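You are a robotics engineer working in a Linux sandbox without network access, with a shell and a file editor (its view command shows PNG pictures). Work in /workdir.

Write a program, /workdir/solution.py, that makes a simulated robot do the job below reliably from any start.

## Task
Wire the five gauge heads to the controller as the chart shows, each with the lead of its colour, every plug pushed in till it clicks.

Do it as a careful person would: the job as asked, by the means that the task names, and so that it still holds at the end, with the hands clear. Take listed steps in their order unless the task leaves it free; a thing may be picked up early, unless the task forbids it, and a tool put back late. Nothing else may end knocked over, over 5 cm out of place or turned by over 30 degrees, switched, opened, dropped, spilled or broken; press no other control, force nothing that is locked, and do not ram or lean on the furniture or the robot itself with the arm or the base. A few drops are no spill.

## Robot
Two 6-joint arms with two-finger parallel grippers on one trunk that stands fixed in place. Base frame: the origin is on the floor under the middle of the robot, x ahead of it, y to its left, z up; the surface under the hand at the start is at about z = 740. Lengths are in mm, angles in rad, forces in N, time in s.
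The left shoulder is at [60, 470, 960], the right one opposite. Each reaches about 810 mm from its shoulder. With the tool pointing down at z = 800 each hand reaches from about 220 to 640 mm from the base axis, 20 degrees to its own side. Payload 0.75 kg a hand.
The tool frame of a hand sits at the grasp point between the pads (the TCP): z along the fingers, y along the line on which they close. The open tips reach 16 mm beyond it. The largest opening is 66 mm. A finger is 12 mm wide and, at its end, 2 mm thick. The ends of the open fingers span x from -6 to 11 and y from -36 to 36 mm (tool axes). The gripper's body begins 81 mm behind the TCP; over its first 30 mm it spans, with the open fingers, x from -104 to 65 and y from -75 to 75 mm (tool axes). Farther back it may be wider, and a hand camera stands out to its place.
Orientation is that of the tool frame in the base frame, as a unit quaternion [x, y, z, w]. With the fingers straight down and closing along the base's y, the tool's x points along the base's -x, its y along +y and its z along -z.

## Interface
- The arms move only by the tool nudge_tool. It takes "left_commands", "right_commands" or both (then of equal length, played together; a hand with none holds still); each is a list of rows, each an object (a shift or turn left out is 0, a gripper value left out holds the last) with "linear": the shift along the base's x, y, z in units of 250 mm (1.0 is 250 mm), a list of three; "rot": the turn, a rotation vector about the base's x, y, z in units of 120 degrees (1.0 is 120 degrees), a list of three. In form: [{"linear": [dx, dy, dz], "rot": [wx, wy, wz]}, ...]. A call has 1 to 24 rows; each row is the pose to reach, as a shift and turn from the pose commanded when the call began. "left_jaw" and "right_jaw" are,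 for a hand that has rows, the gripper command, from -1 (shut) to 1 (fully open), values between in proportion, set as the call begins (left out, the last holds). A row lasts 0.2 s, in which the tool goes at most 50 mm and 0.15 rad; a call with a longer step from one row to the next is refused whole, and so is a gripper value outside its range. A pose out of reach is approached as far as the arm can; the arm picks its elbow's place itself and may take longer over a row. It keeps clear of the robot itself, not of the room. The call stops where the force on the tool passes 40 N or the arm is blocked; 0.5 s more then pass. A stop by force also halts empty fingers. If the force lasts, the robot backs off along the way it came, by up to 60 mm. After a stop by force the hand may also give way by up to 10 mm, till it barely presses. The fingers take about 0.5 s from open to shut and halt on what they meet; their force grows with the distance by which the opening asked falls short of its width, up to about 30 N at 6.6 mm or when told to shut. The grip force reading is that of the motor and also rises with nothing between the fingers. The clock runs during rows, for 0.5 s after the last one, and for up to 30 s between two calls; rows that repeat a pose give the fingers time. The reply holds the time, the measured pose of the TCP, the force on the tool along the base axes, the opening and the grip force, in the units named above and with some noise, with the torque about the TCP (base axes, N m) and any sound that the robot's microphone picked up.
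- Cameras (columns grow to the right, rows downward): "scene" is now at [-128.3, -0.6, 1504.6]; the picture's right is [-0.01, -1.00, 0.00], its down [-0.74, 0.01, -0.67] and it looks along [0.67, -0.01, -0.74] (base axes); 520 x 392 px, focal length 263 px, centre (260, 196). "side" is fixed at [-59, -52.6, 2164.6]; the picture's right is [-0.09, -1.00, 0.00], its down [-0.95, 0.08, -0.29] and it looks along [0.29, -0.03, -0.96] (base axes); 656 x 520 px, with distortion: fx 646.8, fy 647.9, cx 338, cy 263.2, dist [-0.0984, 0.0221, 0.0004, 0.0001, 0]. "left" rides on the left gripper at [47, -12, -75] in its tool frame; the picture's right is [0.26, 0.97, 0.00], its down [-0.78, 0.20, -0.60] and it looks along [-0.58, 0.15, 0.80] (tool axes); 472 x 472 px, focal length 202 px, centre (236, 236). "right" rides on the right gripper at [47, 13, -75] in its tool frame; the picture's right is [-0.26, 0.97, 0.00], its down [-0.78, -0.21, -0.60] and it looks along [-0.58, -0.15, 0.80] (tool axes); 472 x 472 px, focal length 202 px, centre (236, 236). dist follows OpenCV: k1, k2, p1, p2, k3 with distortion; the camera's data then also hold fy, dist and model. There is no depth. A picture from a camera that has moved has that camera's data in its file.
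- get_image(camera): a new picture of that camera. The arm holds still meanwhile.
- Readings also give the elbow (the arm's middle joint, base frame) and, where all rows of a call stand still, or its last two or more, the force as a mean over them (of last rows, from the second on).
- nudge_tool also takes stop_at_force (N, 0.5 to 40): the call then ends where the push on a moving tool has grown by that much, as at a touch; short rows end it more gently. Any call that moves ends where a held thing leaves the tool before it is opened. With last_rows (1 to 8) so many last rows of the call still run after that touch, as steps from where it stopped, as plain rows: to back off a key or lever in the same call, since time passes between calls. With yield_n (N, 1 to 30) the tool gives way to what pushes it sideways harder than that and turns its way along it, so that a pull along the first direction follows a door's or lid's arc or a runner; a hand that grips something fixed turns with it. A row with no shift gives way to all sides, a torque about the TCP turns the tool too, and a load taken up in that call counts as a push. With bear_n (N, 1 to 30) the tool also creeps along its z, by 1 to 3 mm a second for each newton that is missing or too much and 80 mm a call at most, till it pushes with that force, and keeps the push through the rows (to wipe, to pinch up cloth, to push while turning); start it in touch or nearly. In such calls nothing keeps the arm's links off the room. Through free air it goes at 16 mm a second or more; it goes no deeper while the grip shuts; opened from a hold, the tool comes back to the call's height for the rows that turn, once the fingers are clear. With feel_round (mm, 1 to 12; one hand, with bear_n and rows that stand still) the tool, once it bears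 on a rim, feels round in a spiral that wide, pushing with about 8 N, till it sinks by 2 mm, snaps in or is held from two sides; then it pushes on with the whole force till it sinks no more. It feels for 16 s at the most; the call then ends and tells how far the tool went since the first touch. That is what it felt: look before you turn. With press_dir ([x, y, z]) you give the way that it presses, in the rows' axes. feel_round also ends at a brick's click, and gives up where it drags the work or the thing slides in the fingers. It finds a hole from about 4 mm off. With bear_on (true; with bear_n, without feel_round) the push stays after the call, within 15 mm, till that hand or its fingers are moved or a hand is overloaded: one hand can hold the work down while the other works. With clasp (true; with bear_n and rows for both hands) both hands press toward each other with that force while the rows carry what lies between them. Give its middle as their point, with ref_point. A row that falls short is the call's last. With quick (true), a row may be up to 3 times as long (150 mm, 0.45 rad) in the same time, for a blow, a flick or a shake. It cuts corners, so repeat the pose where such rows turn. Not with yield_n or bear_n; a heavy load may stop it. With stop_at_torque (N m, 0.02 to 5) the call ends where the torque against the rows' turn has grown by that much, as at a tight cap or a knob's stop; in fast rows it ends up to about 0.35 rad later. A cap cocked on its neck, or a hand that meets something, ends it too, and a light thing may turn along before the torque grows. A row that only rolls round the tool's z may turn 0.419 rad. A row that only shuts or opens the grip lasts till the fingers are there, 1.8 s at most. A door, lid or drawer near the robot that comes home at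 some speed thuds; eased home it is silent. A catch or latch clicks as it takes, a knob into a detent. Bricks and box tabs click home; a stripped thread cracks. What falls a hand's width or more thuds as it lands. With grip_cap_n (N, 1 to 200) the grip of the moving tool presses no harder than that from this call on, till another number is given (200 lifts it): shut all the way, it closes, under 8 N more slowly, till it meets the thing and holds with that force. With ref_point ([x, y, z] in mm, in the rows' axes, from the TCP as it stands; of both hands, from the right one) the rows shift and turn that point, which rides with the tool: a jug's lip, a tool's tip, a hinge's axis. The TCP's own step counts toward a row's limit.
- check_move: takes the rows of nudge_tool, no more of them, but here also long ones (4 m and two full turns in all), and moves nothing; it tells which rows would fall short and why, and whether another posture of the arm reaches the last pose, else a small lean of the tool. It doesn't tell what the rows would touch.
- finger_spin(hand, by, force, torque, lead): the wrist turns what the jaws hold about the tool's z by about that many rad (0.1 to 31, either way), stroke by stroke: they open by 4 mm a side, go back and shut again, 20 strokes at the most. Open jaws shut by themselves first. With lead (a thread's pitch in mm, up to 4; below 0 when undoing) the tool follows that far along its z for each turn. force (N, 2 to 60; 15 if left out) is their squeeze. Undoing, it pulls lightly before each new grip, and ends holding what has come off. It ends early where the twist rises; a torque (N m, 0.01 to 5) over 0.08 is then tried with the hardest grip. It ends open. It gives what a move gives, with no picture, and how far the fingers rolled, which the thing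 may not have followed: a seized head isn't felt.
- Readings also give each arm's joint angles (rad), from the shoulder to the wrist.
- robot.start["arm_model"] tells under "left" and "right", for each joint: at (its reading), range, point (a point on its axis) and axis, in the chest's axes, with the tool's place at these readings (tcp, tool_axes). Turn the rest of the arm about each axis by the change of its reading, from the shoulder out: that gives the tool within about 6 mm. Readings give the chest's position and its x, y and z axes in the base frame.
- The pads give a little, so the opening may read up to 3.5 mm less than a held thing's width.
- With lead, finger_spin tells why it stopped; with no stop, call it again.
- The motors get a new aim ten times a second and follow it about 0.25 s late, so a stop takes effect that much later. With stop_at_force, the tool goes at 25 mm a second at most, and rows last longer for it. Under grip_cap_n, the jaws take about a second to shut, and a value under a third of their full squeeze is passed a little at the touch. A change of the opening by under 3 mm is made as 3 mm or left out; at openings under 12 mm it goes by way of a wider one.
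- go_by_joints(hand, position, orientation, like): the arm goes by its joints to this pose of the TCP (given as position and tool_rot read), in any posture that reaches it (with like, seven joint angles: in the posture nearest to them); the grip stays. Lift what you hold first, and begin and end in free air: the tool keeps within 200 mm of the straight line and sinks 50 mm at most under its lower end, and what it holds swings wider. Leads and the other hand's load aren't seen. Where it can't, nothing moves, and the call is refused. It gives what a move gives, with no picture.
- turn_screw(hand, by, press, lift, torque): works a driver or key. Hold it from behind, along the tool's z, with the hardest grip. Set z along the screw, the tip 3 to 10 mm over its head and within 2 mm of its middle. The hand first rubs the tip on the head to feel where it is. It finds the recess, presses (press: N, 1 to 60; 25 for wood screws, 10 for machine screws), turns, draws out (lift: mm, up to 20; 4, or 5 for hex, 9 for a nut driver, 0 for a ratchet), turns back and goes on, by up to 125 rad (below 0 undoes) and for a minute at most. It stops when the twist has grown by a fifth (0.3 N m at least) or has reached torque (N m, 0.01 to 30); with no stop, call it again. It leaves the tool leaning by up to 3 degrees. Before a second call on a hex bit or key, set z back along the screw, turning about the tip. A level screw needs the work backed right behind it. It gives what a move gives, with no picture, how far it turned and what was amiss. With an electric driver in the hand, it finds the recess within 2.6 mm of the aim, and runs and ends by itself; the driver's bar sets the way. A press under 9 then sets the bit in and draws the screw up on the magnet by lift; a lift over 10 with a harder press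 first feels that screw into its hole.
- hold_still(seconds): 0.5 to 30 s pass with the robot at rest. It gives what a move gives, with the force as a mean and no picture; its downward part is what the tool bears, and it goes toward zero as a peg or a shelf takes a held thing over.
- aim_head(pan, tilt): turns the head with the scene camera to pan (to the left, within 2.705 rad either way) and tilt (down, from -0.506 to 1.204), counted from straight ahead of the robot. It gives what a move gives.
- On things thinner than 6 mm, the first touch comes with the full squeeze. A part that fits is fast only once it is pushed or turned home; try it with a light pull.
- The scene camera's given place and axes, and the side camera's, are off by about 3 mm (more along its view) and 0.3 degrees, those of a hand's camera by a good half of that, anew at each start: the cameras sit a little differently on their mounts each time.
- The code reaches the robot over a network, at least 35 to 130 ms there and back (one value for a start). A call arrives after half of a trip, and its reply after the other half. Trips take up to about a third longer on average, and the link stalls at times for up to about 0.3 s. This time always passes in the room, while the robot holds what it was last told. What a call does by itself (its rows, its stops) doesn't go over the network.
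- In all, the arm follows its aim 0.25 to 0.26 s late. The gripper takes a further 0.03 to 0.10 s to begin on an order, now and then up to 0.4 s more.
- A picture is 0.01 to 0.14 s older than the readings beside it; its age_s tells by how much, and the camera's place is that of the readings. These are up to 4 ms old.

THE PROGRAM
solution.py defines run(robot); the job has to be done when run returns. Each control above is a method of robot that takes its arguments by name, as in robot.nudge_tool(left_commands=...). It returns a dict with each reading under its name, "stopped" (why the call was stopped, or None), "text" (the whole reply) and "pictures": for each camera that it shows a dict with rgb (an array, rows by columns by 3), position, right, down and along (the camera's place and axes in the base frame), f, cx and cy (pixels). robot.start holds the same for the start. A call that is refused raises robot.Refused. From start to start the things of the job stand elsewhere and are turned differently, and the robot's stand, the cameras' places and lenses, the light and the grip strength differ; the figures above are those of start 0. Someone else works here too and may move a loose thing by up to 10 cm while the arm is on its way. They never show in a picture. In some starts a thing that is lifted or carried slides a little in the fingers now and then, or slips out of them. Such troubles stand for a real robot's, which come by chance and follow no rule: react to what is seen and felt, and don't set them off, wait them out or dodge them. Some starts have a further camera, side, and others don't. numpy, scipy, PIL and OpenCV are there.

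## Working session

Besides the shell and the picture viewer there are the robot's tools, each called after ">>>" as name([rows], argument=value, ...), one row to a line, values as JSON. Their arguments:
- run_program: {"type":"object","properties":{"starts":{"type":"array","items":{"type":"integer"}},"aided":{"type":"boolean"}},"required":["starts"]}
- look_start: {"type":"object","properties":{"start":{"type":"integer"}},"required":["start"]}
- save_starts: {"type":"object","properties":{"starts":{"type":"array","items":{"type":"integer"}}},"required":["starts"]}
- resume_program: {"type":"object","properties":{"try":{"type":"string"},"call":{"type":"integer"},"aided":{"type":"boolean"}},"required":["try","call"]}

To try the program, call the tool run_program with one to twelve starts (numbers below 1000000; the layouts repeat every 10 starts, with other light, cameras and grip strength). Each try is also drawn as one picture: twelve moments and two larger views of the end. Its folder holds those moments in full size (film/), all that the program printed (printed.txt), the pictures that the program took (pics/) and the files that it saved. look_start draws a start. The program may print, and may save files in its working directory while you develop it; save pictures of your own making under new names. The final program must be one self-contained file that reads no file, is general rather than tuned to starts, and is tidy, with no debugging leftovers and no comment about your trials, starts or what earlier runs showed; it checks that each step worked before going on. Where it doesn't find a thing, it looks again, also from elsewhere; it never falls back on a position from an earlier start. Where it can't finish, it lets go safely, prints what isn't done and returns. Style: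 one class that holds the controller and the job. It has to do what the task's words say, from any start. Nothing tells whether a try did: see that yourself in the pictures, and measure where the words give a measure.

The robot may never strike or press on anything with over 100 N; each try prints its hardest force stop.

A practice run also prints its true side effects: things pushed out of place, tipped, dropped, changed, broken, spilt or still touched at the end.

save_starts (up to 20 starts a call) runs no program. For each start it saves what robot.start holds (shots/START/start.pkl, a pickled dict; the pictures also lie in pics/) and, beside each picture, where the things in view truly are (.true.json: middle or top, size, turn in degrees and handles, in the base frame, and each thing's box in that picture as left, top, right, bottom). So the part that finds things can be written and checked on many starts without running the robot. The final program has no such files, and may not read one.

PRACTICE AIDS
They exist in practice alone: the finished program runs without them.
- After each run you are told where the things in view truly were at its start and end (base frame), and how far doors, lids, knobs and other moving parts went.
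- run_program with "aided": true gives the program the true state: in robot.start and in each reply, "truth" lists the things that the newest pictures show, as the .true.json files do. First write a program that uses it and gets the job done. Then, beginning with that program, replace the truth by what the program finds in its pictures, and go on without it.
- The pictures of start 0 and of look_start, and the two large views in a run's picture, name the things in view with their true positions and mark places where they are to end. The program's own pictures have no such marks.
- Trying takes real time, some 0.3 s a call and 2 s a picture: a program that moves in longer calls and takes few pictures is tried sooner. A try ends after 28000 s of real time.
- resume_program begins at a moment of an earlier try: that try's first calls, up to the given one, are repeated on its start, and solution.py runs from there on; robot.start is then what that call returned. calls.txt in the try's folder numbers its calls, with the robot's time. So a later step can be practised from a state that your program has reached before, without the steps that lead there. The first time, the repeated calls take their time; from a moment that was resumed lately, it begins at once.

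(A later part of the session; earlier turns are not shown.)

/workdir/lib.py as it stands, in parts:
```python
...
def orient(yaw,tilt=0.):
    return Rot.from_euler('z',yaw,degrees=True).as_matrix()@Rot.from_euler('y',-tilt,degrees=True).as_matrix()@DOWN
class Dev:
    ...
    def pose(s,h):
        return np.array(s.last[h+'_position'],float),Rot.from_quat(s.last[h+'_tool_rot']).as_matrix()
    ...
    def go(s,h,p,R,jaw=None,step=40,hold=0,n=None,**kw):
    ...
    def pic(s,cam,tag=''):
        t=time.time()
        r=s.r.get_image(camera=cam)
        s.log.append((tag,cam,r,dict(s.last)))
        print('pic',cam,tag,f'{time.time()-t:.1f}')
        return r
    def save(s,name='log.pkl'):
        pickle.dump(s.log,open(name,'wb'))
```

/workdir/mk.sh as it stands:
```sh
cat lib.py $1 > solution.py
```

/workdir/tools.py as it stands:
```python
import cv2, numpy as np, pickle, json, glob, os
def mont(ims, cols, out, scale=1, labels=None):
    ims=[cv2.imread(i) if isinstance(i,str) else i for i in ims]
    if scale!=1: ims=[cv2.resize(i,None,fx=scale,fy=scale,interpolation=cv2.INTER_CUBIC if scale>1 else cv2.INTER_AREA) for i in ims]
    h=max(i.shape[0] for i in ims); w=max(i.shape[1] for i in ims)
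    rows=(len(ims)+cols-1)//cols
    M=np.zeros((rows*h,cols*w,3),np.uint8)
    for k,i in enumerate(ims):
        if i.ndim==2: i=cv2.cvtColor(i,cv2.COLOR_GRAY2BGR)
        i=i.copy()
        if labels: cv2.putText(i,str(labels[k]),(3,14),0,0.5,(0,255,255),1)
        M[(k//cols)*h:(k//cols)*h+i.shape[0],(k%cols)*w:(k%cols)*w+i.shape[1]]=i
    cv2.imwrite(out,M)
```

```bash
cd /workdir; ls runs/002_start0 runs/002_start0/pics | head -70; head -40 runs/002_start0/printed.txt; cat runs/002_start0/calls.txt | cut -c1-200 | head -20; python3 -c "
from tools import *
L=pickle.load(open('runs/002_start0/log.pkl','rb'))
ims=[cv2.rotate(r['pictures'][c]['rgb'][...,::-1].copy(),cv2.ROTATE_180) for t,c,r,l in L if c in('left','right')]
mont(ims[:12],4,'tmp/a.png',labels=range(13))
print(L[7][3]['text'])
"
```

```text
runs/002_start0:
calls.txt
film
film.png
log.pkl
pics
printed.txt
solution.py

runs/002_start0/pics:
000_left.json
000_left.png
000_right.json
000_right.png
000_scene.json
000_scene.png
000_side.json
000_side.png
002_scene.json
002_scene.png
004_left.json
004_left.png
006_left.json
006_left.png
008_left.json
008_left.png
011_left.json
011_left.png
013_left.json
013_left.png
015_left.json
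015_left.png
017_left.json
017_left.png
021_right.json
021_right.png
023_right.json
023_right.png
025_right.json
025_right.png
028_right.json
028_right.png
029_side.json
029_side.png
030_scene.json
030_scene.png
032_right.json
032_right.png
034_right.json
034_right.png
go right [ 380 -330  950] err [-0.3  1.2 -3.6] rot [-0.5  1.1  0. ] F [14.4, 6.6, -0.1] w 65.9 clk 1.2 stop None pics [] dt 1.5
clock: 1.2
left_position: [286.9, 39.5, 1061.6]
left_tool_rot: [0.0, 1.0, 0.008, -0.004]
left_wrist_force: [-5.3, 11.6, -5.8]
left_moment: [-0.09, -0.03, 0.0]
left_grip_width: 65.9
left_gripper_force: 0.0
left_joint angles: [1.086, 0.51, 0.0, 0.833, 0.0, 1.819, 1.084]
left_elbow: [151.9, 295.0, 1193.1]
right_position: [379.7, -328.8, 946.4]
right_tool_rot: [0.0, 1.0, -0.004, -0.01]
right_wrist_force: [14.4, 6.6, -0.1]
right_moment: [-0.17, 0.27, 0.0]
right_grip_width: 65.9
right_gripper_force: 0.2
right_joint angles: [0.415, 0.051, 0.0, 1.897, 0.002, 1.215, 0.414]
right_elbow: [128.1, -440.1, 1257.1]
right joints allow a turn about the tool's z of: [2.618, -3.316]
chest position: [-0.1, 0.0, 960.1]
chest axes: [[1.0, 0.0, 0.0], [0.0, 1.0, 0.0], [0.0, 0.0, 1.0]]
head pan, tilt: [-0.007, 0.84]
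pic scene  0.9
taken dict_keys(['stopped', 'text', 'taken', 'truth', 'pictures'])
go left [440 150 830] err [-2.6  0.2 10.5] rot [-0.8 -0.  -0.5] F [1.8, -4.1, 5.3] w 65.9 clk 3.5 stop None pics [] dt 3.2
pic left  1.1
go left [440  90 830] err [-2.8  6.7  5.2] rot [-0.6  0.1 -0.5] F [-10.2, 14.7, 1.6] w 65.9 clk 4.5 stop None pics [] dt 1.2
pic left  0.9
go left [440  30 830] err [-2.3  6.9  3. ] rot [-0.4  0.1 -0.5] F [-9.9, 17.3, 1.4] w 65.9 clk 5.5 stop None pics [] dt 1.6
pic left  1.0
go left [440 -60 830] err [-1.3  6.   1.3] rot [-0.1  0.1 -0.5] F [-14.4, 28.5, 0.8] w 65.9 clk 6.8 stop None pics [] dt 1.6
pic left  1.2
go left [480  90 800] err [ -6.8   6.7 -16.9] rot [ 1.2  1.6 -0.4] F [12.9, -16.0, -7.6] w 65.9 clk 8.2 stop None pics [] dt 2.0
pic left  0.9
go left [480 -60 800] err [-2.3 19.5  0.3] rot [-0.1  0.2 -0.4] F [-16.0, 28.2, 2.7] w 65.9 clk 9.6 stop None pics [] dt 2.0
pic left  0.9
go left [480 -60 800] err [-5.3 17.6 -1.1] rot [ -0.7 -28.8  -0.8] F [-5.5, 9.5, 1.4] w 65.9 clk 10.5 stop None pics [] dt 1.1
pic left  0.8
go left [380 250 950] err [-2.2 12.8  0.7] rot [ -0.5 -28.2  -0.9] F [10.4, -10.4, -2.0] w 65.9 clk 13.0 stop None pics [] dt 2.6
go right [ 460 -300  830] err [-0.5 -1.6  9.2] rot [ 0.5 -0.4 -0.7] F [1.8, 1.3, 5.6] w 65.9 clk 14.4 stop None pics [] dt 2.7
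1 1.2 s nudge_tool
2 1.3 s get_image
3 3.5 s nudge_tool
4 3.5 s get_image
5 4.5 s nudge_tool
6 4.5 s get_image
7 5.5 s nudge_tool
8 5.6 s get_image
9 6.8 s nudge_tool
10 6.8 s get_image
11 8.2 s nudge_tool
12 8.3 s get_image
13 9.6 s nudge_tool
14 9.7 s get_image
15 10.5 s nudge_tool
16 10.5 s get_image
17 13.0 s nudge_tool
18 14.4 s nudge_tool
19 14.4 s get_image
20 15.6 s nudge_tool
clock: 10.5
left_position: [474.7, -42.4, 798.9]
left_tool_rot: [0.007, 0.969, -0.006, 0.249]
left_wrist_force: [-5.5, 9.5, 1.4]
left_moment: [-0.27, -0.25, -0.16]
left_grip_width: 65.9
left_gripper_force: 0.1
left_joint angles: [1.012, 1.227, 0.0, 0.449, -0.443, 1.206, 1.101]
left_elbow: [219.9, 213.1, 1005.0]
left hand out of reach, approached as far as the arm can: row 1 (row 1: joint 2 at its end (1 is at the shoulder); short by 2.0 mm and 0.105 rad)
right_position: [378.2, -330.7, 946.0]
right_tool_rot: [0.001, 1.0, -0.003, -0.009]
right_wrist_force: [8.3, 4.3, -0.9]
right_moment: [-0.1, 0.13, -0.03]
right_grip_width: 65.9
right_gripper_force: 0.1
right_joint angles: [0.412, 0.044, 0.0, 1.908, 0.002, 1.208, 0.412]
right_elbow: [126.1, -440.9, 1257.0]
left joints allow a turn about the tool's z of: [4.014, -1.92]
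chest position: [-0.1, 0.0, 960.1]
chest axes: [[1.0, 0.0, 0.0], [0.0, 1.0, 0.0], [0.0, 0.0, 1.0]]
head pan, tilt: [-0.007, 0.84]
```

View /workdir/tmp/a.png

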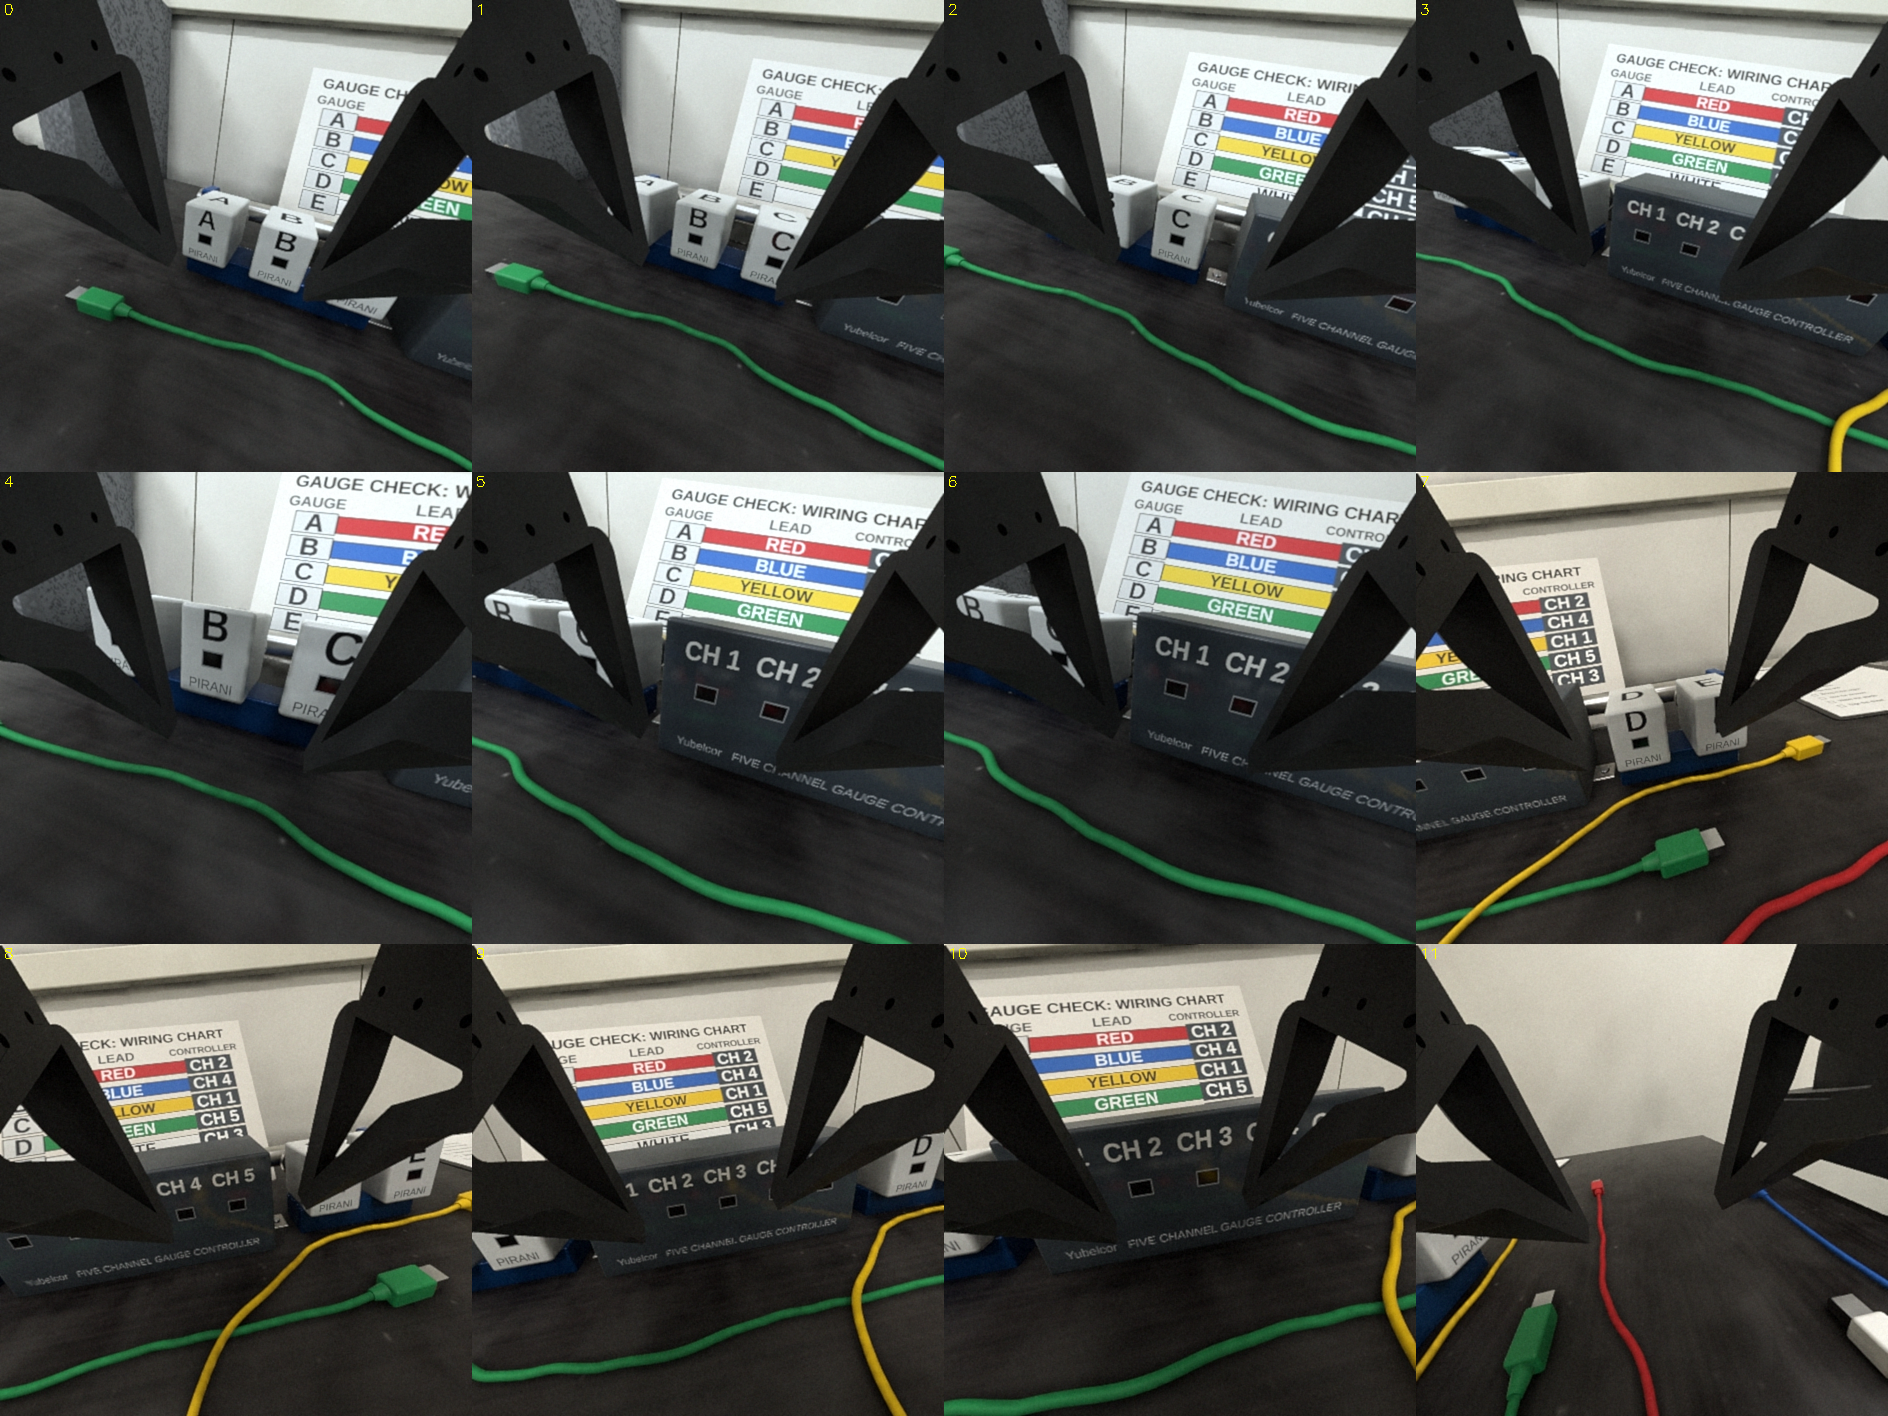

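```bash
cd /workdir; python3 -c "
from tools import *
L=pickle.load(open('runs/002_start0/log.pkl','rb'))
ims=[cv2.rotate(r['pictures'][c]['rgb'][...,::-1].copy(),cv2.ROTATE_180) for t,c,r,l in L if c in('left','right')]
mont([ims[4][110:260,160:360],ims[5][130:280,170:370],ims[7][320:470,150:350],ims[10][150:300,140:340]],2,'tmp/a.png',4)
s=pickle.load(open('shots/0/start.pkl','rb'))
for i in [1,2,3]:
  s=pickle.load(open(f'shots/{i}/start.pkl','rb'))
  for h in ['left','right']:
    m=s['arm_model'][h]; P=np.array(m['point']); print(h,m['at'],np.linalg.norm(np.diff(P,axis=0),axis=1).round(1),np.linalg.norm(P[5]-m['tcp']),P[1],s['chest position'],s['chest axes'])
for t,c,r,l in L:
  if c in('left','right'):
    from scipy.spatial.transform import Rotation as Rot
    p=r['pictures'][c]; R=Rot.from_quat(l[c+'_tool_rot']).as_matrix()
    print(c,(R.T@(p['position']-l[c+'_position'])).round(1),(R.T@p['right']).round(3),(R.T@p['along']).round(3),p['age_s'])
"
```

```text
left [0.90426, 0.28728, 0.0, 1.29538, 0.00122, 1.57307, 0.90181] [ 48.    0.  305.8 200.  100.  104.7] 199.71915281214268 [ 60. 470.   0.] [0.0, -0.1, 960.1] [[1.0, -0.0002, 0.0], [0.0002, 1.0, 0.0], [0.0, 0.0, 1.0]]
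right [0.71209, 0.14783, 0.0, 1.52926, -0.0007, 1.47533, 0.70983] [ 48.1   0.  305.9 200.  100.  104.7] 199.7112665825341 [  60. -470.    0.] [0.0, -0.1, 960.1] [[1.0, -0.0002, 0.0], [0.0002, 1.0, 0.0], [0.0, 0.0, 1.0]]
left [0.93166, 0.41836, 0.0, 1.21667, -0.00017, 1.5228, 0.92886] [ 48.    0.  305.8 200.  100.  104.8] 199.8250234580244 [ 60. 470.   0.] [-0.0, 0.0, 960.0] [[1.0, -0.0002, 0.0], [0.0002, 1.0, 0.0], [0.0, 0.0, 1.0]]
right [0.87266, 0.10158, 0.0, 1.34739, -0.00367, 1.70431, 0.8704] [ 48.1   0.  305.8 200.  100.  104.7] 199.7137201095608 [  60. -470.    0.] [-0.0, 0.0, 960.0] [[1.0, -0.0002, 0.0], [0.0002, 1.0, 0.0], [0.0, 0.0, 1.0]]
left [1.12574, 0.87616, 0.0, 0.23614, 0.00035, 2.0464, 1.12399] [ 48.    0.  305.8 200.  100.  104.7] 199.7281652646917 [ 60. 470.   0.] [0.1, 0.1, 959.8] [[1.0, 0.0, 0.0], [0.0, 1.0, 0.0], [0.0, 0.0, 1.0]]
right [0.47176, -0.26965, 0.0, 1.9525, -0.00017, 1.4673, 0.46984] [ 48.1   0.  305.8 200.1 100.  104.8] 199.80765751091724 [  60. -470.    0.] [0.1, 0.1, 959.8] [[1.0, 0.0, 0.0], [0.0, 1.0, 0.0], [0.0, 0.0, 1.0]]
left [ 46.8 -13.1 -74.1] [0.254 0.967 0.001] [-0.577  0.151  0.803] 0.097
left [ 47.3 -13.7 -74.6] [ 0.255  0.967 -0.001] [-0.576  0.153  0.803] 0.086
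left [ 46.8 -13.5 -75.2] [0.256 0.967 0.001] [-0.576  0.152  0.803] 0.079
left [ 46.7 -13.8 -75. ] [0.257 0.966 0.001] [-0.576  0.152  0.803] 0.079
left [ 46.8 -12.4 -75. ] [0.255 0.967 0.002] [-0.577  0.151  0.803] 0.093
left [ 47.1 -13.2 -75. ] [0.255 0.967 0.002] [-0.577  0.151  0.803] 0.104
left [ 46.8 -13.1 -74.9] [0.255 0.967 0.001] [-0.576  0.151  0.803] 0.103
right [ 46.4  12.2 -74.9] [-0.253  0.968 -0.001] [-0.579 -0.15   0.802] 0.081
right [ 46.3  13.  -75.4] [-0.256  0.967  0.002] [-0.575 -0.153  0.804] 0.105
right [ 45.9  12.7 -75.5] [-0.257  0.966  0.002] [-0.575 -0.154  0.804] 0.085
right [ 46.1  12.7 -75.4] [-0.257  0.966 -0.   ] [-0.577 -0.153  0.802] 0.108
right [ 46.1  13.3 -75.7] [-0.259  0.966  0.004] [-0.576 -0.158  0.802] 0.08
right [ 46.3  13.4 -76.4] [-0.259  0.966  0.002] [-0.574 -0.156  0.804] 0.081
```

View /workdir/tmp/a.png

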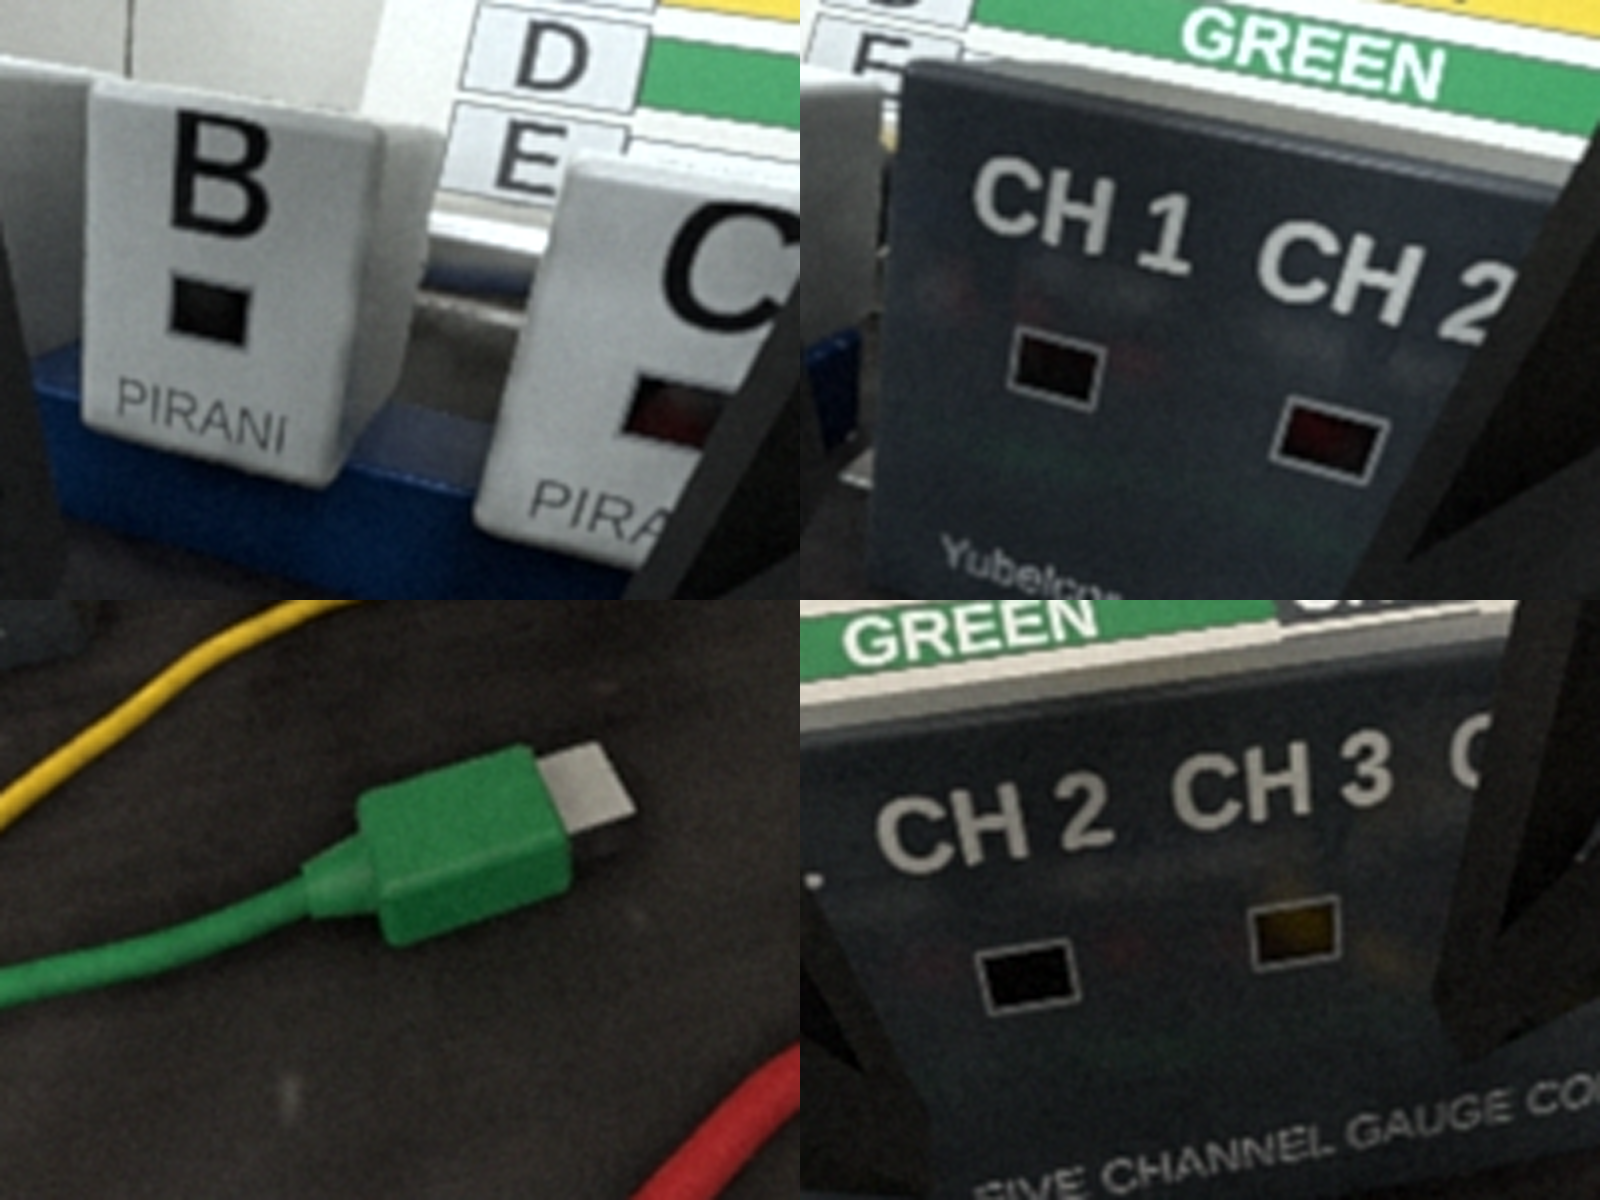

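```bash
cd /workdir; cat > kin.py <<'E'
import numpy as np
from scipy.spatial.transform import Rotation as Rot
class Kin:
    """Six-joint arm from the start's arm model."""
    IDX=[0,1,3,4,5,6]
    def __init__(s,start,h):
        m=start['arm_model'][h]; C=np.array(start['chest axes']).T; c=np.array(start['chest position'])
        i=s.IDX
        s.q0=np.array(m['at'])[i]; s.lim=np.array(m['range'])[i]
        s.P=np.array(m['point'])[i]@C.T+c; s.A=np.array(m['axis'])[i]@C.T
        s.A/=np.linalg.norm(s.A,axis=1)[:,None]
        s.p0=C@np.array(m['tcp'])+c; s.R0=Rot.from_matrix(C@np.array(m['tool_axes']).T).as_matrix()
    def fk(s,q,jac=False):
        R=np.eye(3); t=np.zeros(3); ax=[];pt=[]
        for k in range(6):
            ax.append(R@s.A[k]); pt.append(R@s.P[k]+t)
            a=s.A[k]; th=q[k]-s.q0[k]
            K=np.array([[0,-a[2],a[1]],[a[2],0,-a[0]],[-a[1],a[0],0]])
            Q=np.eye(3)+np.sin(th)*K+(1-np.cos(th))*K@K
            t=t+R@(s.P[k]-Q@s.P[k]); R=R@Q
        p=R@s.p0+t; RR=R@s.R0
        if not jac: return p,RR
        ax=np.array(ax); pt=np.array(pt)
        return p,RR,np.vstack([np.cross(ax,p-pt).T,ax.T])
    def ik(s,p,R,q,it=40):
        q=np.array(q,float); W=np.array([1,1,1,200,200,200.])
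        for _ in range(it):
            a,B,J=s.fk(q,True)
            e=np.r_[p-a,Rot.from_matrix(R@B.T).as_rotvec()]*W
            if np.abs(e).max()<0.01: break
            J=J*W[:,None]
            d=np.linalg.solve(J.T@J+4*np.eye(6),J.T@e)
            q+=d*min(1,0.4/np.abs(d).max())
            q=np.clip(q,s.lim[:,0],s.lim[:,1])
        return q,np.linalg.norm(e)
E
cat > t1.py <<'E'
from tools import *
from kin import *
from lib import orient
s=pickle.load(open('shots/0/start.pkl','rb'))
K=Kin(s,'left')
print(K.fk(np.array([1.012, 1.227, 0.449, -0.443, 1.206, 1.101]))[0])
for tilt in [15,25,35,45,55,65]:
  for x,z in [(520,800),(540,800),(560,800)]:
    q=K.q0.copy(); last=None
    for y in range(300,-200,-5):
        q,e=K.ik(np.array([x,y,z]),orient(0,tilt),q)
        if e>0.1: break
        last=(y,q.round(2))
    print(tilt,x,z,last)
L=pickle.load(open('runs/002_start0/log.pkl','rb'))
P=[r['pictures'][c] for t,c,r,l in L if c in('left','right')]
def ray(p,u,v,flip=True):
    if flip: u,v=471-u,471-v
    d=p['along']+p['right']*(u+.5-p['cx'])/p['f']+p['down']*(v+.5-p['cy'])/p['f']; return p['position'],d/np.linalg.norm(d)
def tri(obs):
    A=0;b=0
    for k,u,v in obs:
        o,d=ray(P[k],u,v); M=np.eye(3)-np.outer(d,d); A=A+M;b=b+M@o
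    return np.linalg.solve(A,b).round(1)
print('A',tri([(0,204,239)]+[(1,135,225)]))
print('B',tri([(0,279,262),(1,223,239),(4,212,188)]))
print('C',tri([(1,302,262),(2,233,240)]))
print('CH1',tri([(3,226,237),(5,234,221)]))
print('CH2',tri([(3,273,249),(5,302,239)]),tri([(8,20,298),(9,204,266),(10,197,244)]))
print('D',tri([(7,224,270),(9,445,224)]))
print('E',tri([(8,414,231),(7,303,258)]))
E
python3 t1.py
```

```text
[474.52164145 -42.15341146 798.47902885]
15 520 800 (30, array([ 0.82,  1.2 ,  0.44, -0.2 ,  1.33,  0.85]))
15 540 800 (50, array([ 0.78,  1.19,  0.45, -0.19,  1.31,  0.81]))
15 560 800 (70, array([ 0.73,  1.21,  0.43, -0.18,  1.32,  0.76]))
25 520 800 (5, array([ 0.89,  1.18,  0.51, -0.36,  1.18,  0.98]))
25 540 800 (20, array([ 0.85,  1.2 ,  0.48, -0.35,  1.18,  0.94]))
25 560 800 (40, array([ 0.8 ,  1.19,  0.51, -0.34,  1.16,  0.89]))
35 520 800 (-15, array([ 0.95,  1.19,  0.57, -0.56,  1.08,  1.14]))
35 540 800 (0, array([ 0.91,  1.18,  0.57, -0.55,  1.05,  1.1 ]))
35 560 800 (15, array([ 0.87,  1.19,  0.55, -0.53,  1.04,  1.06]))
45 520 800 (-30, array([ 1.  ,  1.2 ,  0.6 , -0.78,  1.01,  1.33]))
45 540 800 (-15, array([ 0.96,  1.19,  0.63, -0.78,  0.97,  1.3 ]))
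45 560 800 (0, array([ 0.92,  1.19,  0.63, -0.77,  0.94,  1.27]))
55 520 800 (-35, array([ 1.04,  1.21,  0.69, -1.04,  0.96,  1.56]))
55 540 800 (-25, array([ 1.  ,  1.22,  0.66, -1.03,  0.93,  1.52]))
55 560 800 (-10, array([ 0.96,  1.21,  0.68, -1.04,  0.89,  1.5 ]))
65 520 800 (-30, array([ 1.06,  1.2 ,  0.81, -1.33,  0.95,  1.82]))
65 540 800 (-20, array([ 1.02,  1.21,  0.79, -1.33,  0.92,  1.8 ]))
65 560 800 (-5, array([ 0.98,  1.2 ,  0.81, -1.35,  0.88,  1.8 ]))
A [482.8 179.4 814.3]
B [513.7 120.7 798.4]
C [511.   50.1 799.1]
CH1 [527.6 -31.  793.9]
CH2 [525.6 -76.3 792.3] [488.8 -87.6 811.5]
D [ 505.6 -298.4  794. ]
E [ 498.3 -357.4  796.2]
```

```bash
cd /workdir; cat > e2.py <<'E'
def run(robot):
    d=Dev(robot)
    def settle(h,t=0.6):
        d.last=robot.hold_still(seconds=t); q,Q=d.pose(h); print('   settled',np.round(q-d.cmd[h][0],1),d.last[h+'_wrist_force'],d.last[h+'_grip_width'],[l for l in d.last['text'].split('\n') if 'ound' in l])
    def truth(r,col):
        print([ (t['centre'],t['yaw'],t['tilt']) for t in r['truth'] if t['name']==col+' gauge plug'] if isinstance(r['truth'],list) else r['truth'])
    for h,col,c,ang,sock in [('right','green',np.array([456,-295,747.]),-86,[530,-298,795]),('left','green',np.array([452,257,747.]),95,[505,120,795])]:
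        u=np.array([np.cos(np.radians(ang)),np.sin(np.radians(ang)),0])
        R=orient(ang,35)
        g=c-8*u; g[2]=761
        d.go(h,g+[0,0,90],R); settle(h); d.pic(h,'above')
        d.go(h,g+[0,0,40],R,jaw=0.2); settle(h); d.pic(h,'above')
        d.go(h,g+[0,0,15],R); settle(h); d.pic(h,'above')
        for dz in [5,0,-4,-8]:
            d.go(h,g+[0,0,dz],R); settle(h)
        d.pic(h,'down')
        d.go(h,g+[0,0,-3],R,jaw=-1,hold=4); settle(h); truth(d.pic(h,'closed'),col)
        d.go(h,g+[0,0,60],R); settle(h); truth(d.pic(h,'lifted'),col)
        s=np.array(sock,float)
        d.go(h,s+[-100,0,30],orient(4,35)); settle(h); truth(d.pic(h,'pre'),col)
        d.go(h,s+[-60,0,14],orient(4,35)); settle(h); truth(d.pic(h,'pre'),col)
        d.go(h,s+[-40,0,14],orient(4,35)); settle(h); truth(d.pic(h,'pre'),col)
        d.pic('side')
        d.go(h,s+[-100,0,30],orient(4,35))
        if h=='right':
            d.go(h,g+[0,0,0],R);d.go(h,g+[0,0,0],R,jaw=0.3,hold=3); d.go(h,g+[0,0,150],R)
    d.save()
E
sh mk.sh e2.py
```

```text
(no output)
```

>>> run_program(starts=[0], aided=true)

```text
start 0: the program ran to its end; ended at 67 s after 73 calls; force stops 1, the hardest at 40 N; side effects: gr green lead a is still touched; picture: runs/003_start0/film.png
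truly, at the start (base frame, mm): red gauge lead middle [399.0, -228.0, 743.0]; red gauge plug middle [351.0, 44.0, 747.0], turned 10.0 degrees; red gauge plug middle [448.0, -501.0, 747.0], turned -170.0 degrees; blue gauge lead middle [239.0, -144.0, 743.0]; blue gauge plug middle [224.0, 132.0, 747.0], turned 3.0 degrees; blue gauge plug middle [254.0, -420.0, 747.0], turned -177.0 degrees; yellow gauge lead middle [428.0, -234.0, 746.0]; yellow gauge plug middle [235.0, -250.0, 750.0], turned 134.0 degrees; yellow gauge plug middle [527.0, -442.0, 747.0], turned -173.0 degrees; green gauge lead middle [456.0, -19.0, 743.0]; green gauge plug middle [452.0, 257.0, 747.0], turned 5.0 degrees; green gauge plug middle [456.0, -295.0, 747.0], turned -176.0 degrees; white gauge lead middle [288.0, 23.0, 743.0]; white gauge plug middle [287.0, 299.0, 747.0], turned 0.0 degrees; white gauge plug middle [288.0, -254.0, 747.0], turned -180.0 degrees; wiring chart middle [749.0, -55.0, 873.0], turned -86.0 degrees
truly, at the end (base frame, mm): red gauge lead middle [400.0, -228.0, 743.0]; red gauge plug middle [353.0, 44.0, 747.0], turned 10.0 degrees; red gauge plug middle [448.0, -501.0, 747.0], turned -170.0 degrees; blue gauge lead middle [239.0, -144.0, 743.0]; blue gauge plug middle [224.0, 132.0, 747.0], turned 3.0 degrees; blue gauge plug middle [254.0, -420.0, 747.0], turned -177.0 degrees; yellow gauge lead middle [427.0, -235.0, 746.0]; yellow gauge plug middle [235.0, -250.0, 750.0], turned 134.0 degrees; yellow gauge plug middle [527.0, -443.0, 747.0], turned -175.0 degrees; green gauge lead middle [393.0, -66.0, 754.0]; green gauge plug middle [407.0, 130.0, 790.0], turned -85.0 degrees; green gauge plug middle [453.0, -319.0, 747.0], turned 177.0 degrees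; white gauge lead middle [288.0, 23.0, 743.0]; white gauge plug middle [287.0, 299.0, 747.0], turned 0.0 degrees; white gauge plug middle [288.0, -254.0, 747.0], turned -180.0 degrees; wiring chart middle [749.0, -55.0, 873.0], turned -86.0 degrees
ft above 1.1
go left [452.7 249.  776. ] err [-2.5  0.9  9.6] rot [ 0.6 -0.6 -0.4] F [1.2, -1.0, 5.5] w 40.1 clk 44.0 stop None pics [] dt 1.0
   settled [-2.4  1.3  9. ] [-0.5, -0.1, 4.7] 40.1 []
pic left above 1.1
go left [452.7 249.  766. ] err [-2.9  1.8  9.2] rot [ 0.7 -0.5 -0.5] F [-2.7, 1.8, 4.5] w 40.1 clk 46.0 stop None pics [] dt 0.8
   settled [-2.9  1.9  8.7] [-3.3, 1.7, 4.5] 40.1 []
go left [452.7 249.  761. ] err [-2.6  1.1 12.7] rot [ 0.7 -1.  -0.1] F [-5.3, 1.3, 9.6] w 40.1 clk 47.9 stop None pics [] dt 1.5
   settled [-2.4  1.2 12.6] [-8.6, 6.0, 9.6] 40.1 []
go left [452.7 249.  757. ] err [-2.2  1.  16.3] rot [ 0.8 -1.3  0. ] F [-7.8, 4.6, 12.4] w 40.1 clk 49.9 stop None pics [] dt 1.1
   settled [-2.1  0.9 16.2] [-10.0, 6.2, 13.5] 40.1 []
go left [452.7 249.  753. ] err [-1.5  0.6 19.8] rot [ 0.8 -1.9  0.4] F [-15.4, 10.6, 17.7] w 40.1 clk 51.8 stop None pics [] dt 0.8
   settled [-1.5  0.4 19.6] [-14.9, 10.0, 17.1] 40.1 []
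pic left down 1.5
go left [452.7 249.  758. ] err [-1.1  0.5 14.7] rot [ 0.9 -2.2  0.4] F [-0.5, -1.7, 12.4] w 14.8 clk 54.5 stop None pics [] dt 2.4
   settled [-1.   0.6 14.7] [-1.4, -1.9, 12.4] 14.8 []
pic left closed 1.1
[([449.0, 256.0, 747.0], 6.0, 90), ([456.0, -295.0, 747.0], -176.0, 90)]
go left [452.7 249.  821. ] err [ -7.3   5.3 -11.7] rot [ 2.5  1.1 -0.9] F [1.8, -1.7, -8.5] w 14.8 clk 56.7 stop None pics [] dt 2.5
   settled [ -7.7   5.5 -11. ] [2.6, -2.6, -9.2] 14.8 []
pic left lifted 1.2
[([441.0, 262.0, 785.0], 5.0, 92), ([455.0, -289.0, 747.0], -177.0, 90)]
go left [405. 120. 825.] err [-2.7  8.2 -8.3] rot [1.2 0.9 0.4] F [9.8, -14.6, -8.5] w 14.8 clk 60.9 stop None pics [] dt 8.9
   settled [-2.9  7.4 -8.3] [8.5, -14.2, -7.5] 14.8 []
pic left pre 1.2
[([406.0, 132.0, 791.0], -85.0, 89), ([453.0, -319.0, 747.0], 177.0, 90)]
go left [445. 120. 809.] err [-5.5  6.   6.6] rot [ 0.1 -0.1 -0.6] F [-9.6, 11.6, 3.9] w 14.8 clk 63.0 stop None pics [] dt 2.5
   settled [-4.3  5.8  6.7] [-9.4, 10.7, 4.3] 14.8 []
pic left pre 1.2
[([445.0, 130.0, 790.0], -85.0, 89), ([453.0, -319.0, 747.0], 177.0, 90)]
go left [465. 120. 809.] err [-5.5  6.1  6.1] rot [ 0.1 -0.1 -0.6] F [-10.1, 11.9, 4.8] w 14.8 clk 65.0 stop None pics [] dt 1.7
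   settled [-4.4  5.9  6.1] [-8.3, 9.5, 3.9] 14.8 []
pic left pre 0.8
[([465.0, 130.0, 790.0], -85.0, 89), ([453.0, -319.0, 747.0], 177.0, 90)]
pic side  0.9
go left [405. 120. 825.] err [-2.3  5.4 -9.3] rot [ 0.9  0.8 -0.7] F [9.2, -12.3, -8.7] w 14.8 clk 67.2 stop None pics [] dt 2.3
```

```bash
cd /workdir; head -48 runs/003_start0/printed.txt | grep -v ^pic | cut -c1-150; python3 -c "
from tools import *
L=pickle.load(open('runs/003_start0/log.pkl','rb'))
ims=[cv2.rotate(r['pictures'][c]['rgb'][...,::-1].copy(),cv2.ROTATE_180) for t,c,r,l in L if c in('left','right')]
idx=[0,2,3,5,7,8,9,11,13,14,16,17]
mont([ims[i] for i in idx],4,'tmp/a.png',labels=idx)
"
```

```text
go right [ 455.4 -287.   851. ] err [-5.  -0.7  2.9] rot [-0.9  0.   0.6] F [-14.3, -10.0, 1.9] w 65.9 clk 3.0 stop None pics [] dt 2.0
   settled [-4.6 -0.6  2.7] [-13.6, -10.4, 1.6] 65.9 []
go right [ 455.4 -287.   801. ] err [-1.9  0.8  7.1] rot [-0.9 -0.2  0.5] F [2.8, 2.9, 4.9] w 40.1 clk 5.1 stop None pics [] dt 1.0
   settled [-2.2  0.3  5.1] [-1.0, -0.1, 5.6] 40.1 []
go right [ 455.4 -287.   776. ] err [-2.4  0.2  7.9] rot [-1.1 -0.2  0.2] F [-8.1, -3.3, 9.0] w 40.1 clk 7.1 stop None pics [] dt 0.6
   settled [-2.2  0.3  7.8] [-7.6, -3.6, 7.5] 40.1 []
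go right [ 455.4 -287.   766. ] err [-0.8  2.1 15.9] rot [-0.9 -1.7 -0.8] F [-13.7, -6.5, 18.3] w 40.1 clk 9.1 stop None pics [] dt 0.6
   settled [-0.7  2.2 15.8] [-14.9, -7.2, 18.0] 40.1 []
go right [ 455.4 -287.   761. ] err [-0.3  2.8 19.9] rot [-0.6 -2.3 -1.4] F [-20.2, -9.4, 23.2] w 40.1 clk 11.1 stop None pics [] dt 1.0
   settled [-0.1  2.9 19.8] [-19.6, -9.2, 22.3] 40.1 []
go right [ 455.4 -287.   757. ] err [ 0.5  3.9 23.1] rot [-0.4 -2.9 -1.7] F [-21.4, -10.7, 25.8] w 40.1 clk 13.1 stop None pics [] dt 0.6
   settled [ 0.6  4.1 23. ] [-20.9, -10.3, 26.2] 40.1 []
go right [ 455.4 -287.   753. ] err [ 0.2  5.  26.5] rot [-0.4 -3.5 -2.4] F [-5.3, -4.3, 1.1] w 40.1 clk 15.2 stop stopped in row 1 (right hand): the 
   settled [ 0.3  5.  26.7] [-5.5, -5.0, 1.3] 40.1 []
go right [ 455.4 -287.   758. ] err [ 0.3  4.7 22. ] rot [-0.4 -3.2 -2. ] F [3.2, 3.1, -3.9] w 0.0 clk 18.1 stop None pics [] dt 1.8
   settled [ 0.3  4.7 22.2] [2.9, 4.2, -3.7] 0.0 []
[([452.0, 257.0, 747.0], 5.0, 90), ([456.0, -295.0, 747.0], -176.0, 90)]
go right [ 455.4 -287.   821. ] err [-1.9  2.7 13.1] rot [-1.4 -2.1 -1.9] F [0.0, -1.7, -8.5] w 0.0 clk 20.2 stop None pics [] dt 1.1
   settled [-1.8  2.9 14.2] [1.4, 1.0, -8.1] 0.0 []
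[([452.0, 257.0, 747.0], 5.0, 90), ([456.0, -295.0, 747.0], -176.0, 90)]
go right [ 430. -298.  825.] err [ 1.7  6.1 21.5] rot [ 2.9  1.7 -2.3] F [11.4, 8.0, -5.9] w 0.0 clk 24.4 stop None pics [] dt 2.8
   settled [ 1.9  5.7 21.6] [10.7, 7.8, -6.1] 0.0 []
[([452.0, 257.0, 747.0], 5.0, 90), ([456.0, -295.0, 747.0], -176.0, 90)]
go right [ 470. -298.  809.] err [-1.6  4.6 32.4] rot [ 3.5  0.8 -1.9] F [-11.0, -5.0, 4.4] w 0.0 clk 26.6 stop None pics [] dt 1.2
   settled [-0.2  4.5 31.9] [-8.7, -4.4, 5.0] 0.0 []
[([452.0, 257.0, 747.0], 5.0, 90), ([456.0, -295.0, 747.0], -176.0, 90)]
go right [ 490. -298.  809.] err [-0.6  5.5 31.7] rot [ 3.6  0.8 -1.8] F [-10.7, -4.5, 3.5] w 0.0 clk 28.6 stop None pics [] dt 0.8
   settled [ 0.1  5.3 31.4] [-9.5, -5.6, 4.3] 0.0 []
[([452.0, 257.0, 747.0], 5.0, 90), ([456.0, -295.0, 747.0], -176.0, 90)]
go right [ 430. -298.  825.] err [ 4.   5.1 21.5] rot [ 3.4  1.9 -2. ] F [12.1, 5.3, -6.3] w 0.0 clk 30.8 stop None pics [] dt 1.3
go right [ 455.4 -287.   761. ] err [ 0.5  5.3 32.2] rot [-0.  -3.8 -1.3] F [-13.1, -10.0, 4.0] w 0.0 clk 33.8 stop None pics [] dt 2.9
go right [ 455.4 -287.   761. ] err [ 0.9  5.4 31.8] rot [ 0.1 -3.7 -1.7] F [-7.5, -3.9, 3.3] w 42.6 clk 35.3 stop None pics [] dt 1.4
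go right [ 455.4 -287.   911. ] err [ 0.5  5.2 12.7] rot [-1.4 -2.  -1.6] F [0.0, -0.5, -7.9] w 42.6 clk 36.7 stop None pics [] dt 2.0
go left [452.7 249.  851. ] err [-4.5  1.7  7. ] rot [ 0.6 -0.  -1.1] F [-16.7, 13.5, 0.7] w 65.9 clk 39.8 stop None pics [] dt 3.1
   settled [-4.1  1.9  6.8] [-14.7, 13.6, 1.1] 65.9 []
go left [452.7 249.  801. ] err [-1.8  0.5 10.8] rot [ 0.5 -0.6 -0.5] F [3.1, -4.0, 4.5] w 40.1 clk 42.0 stop None pics [] dt 1.2
   settled [-1.8  0.6  9.8] [2.7, -3.1, 4.4] 40.1 []
```

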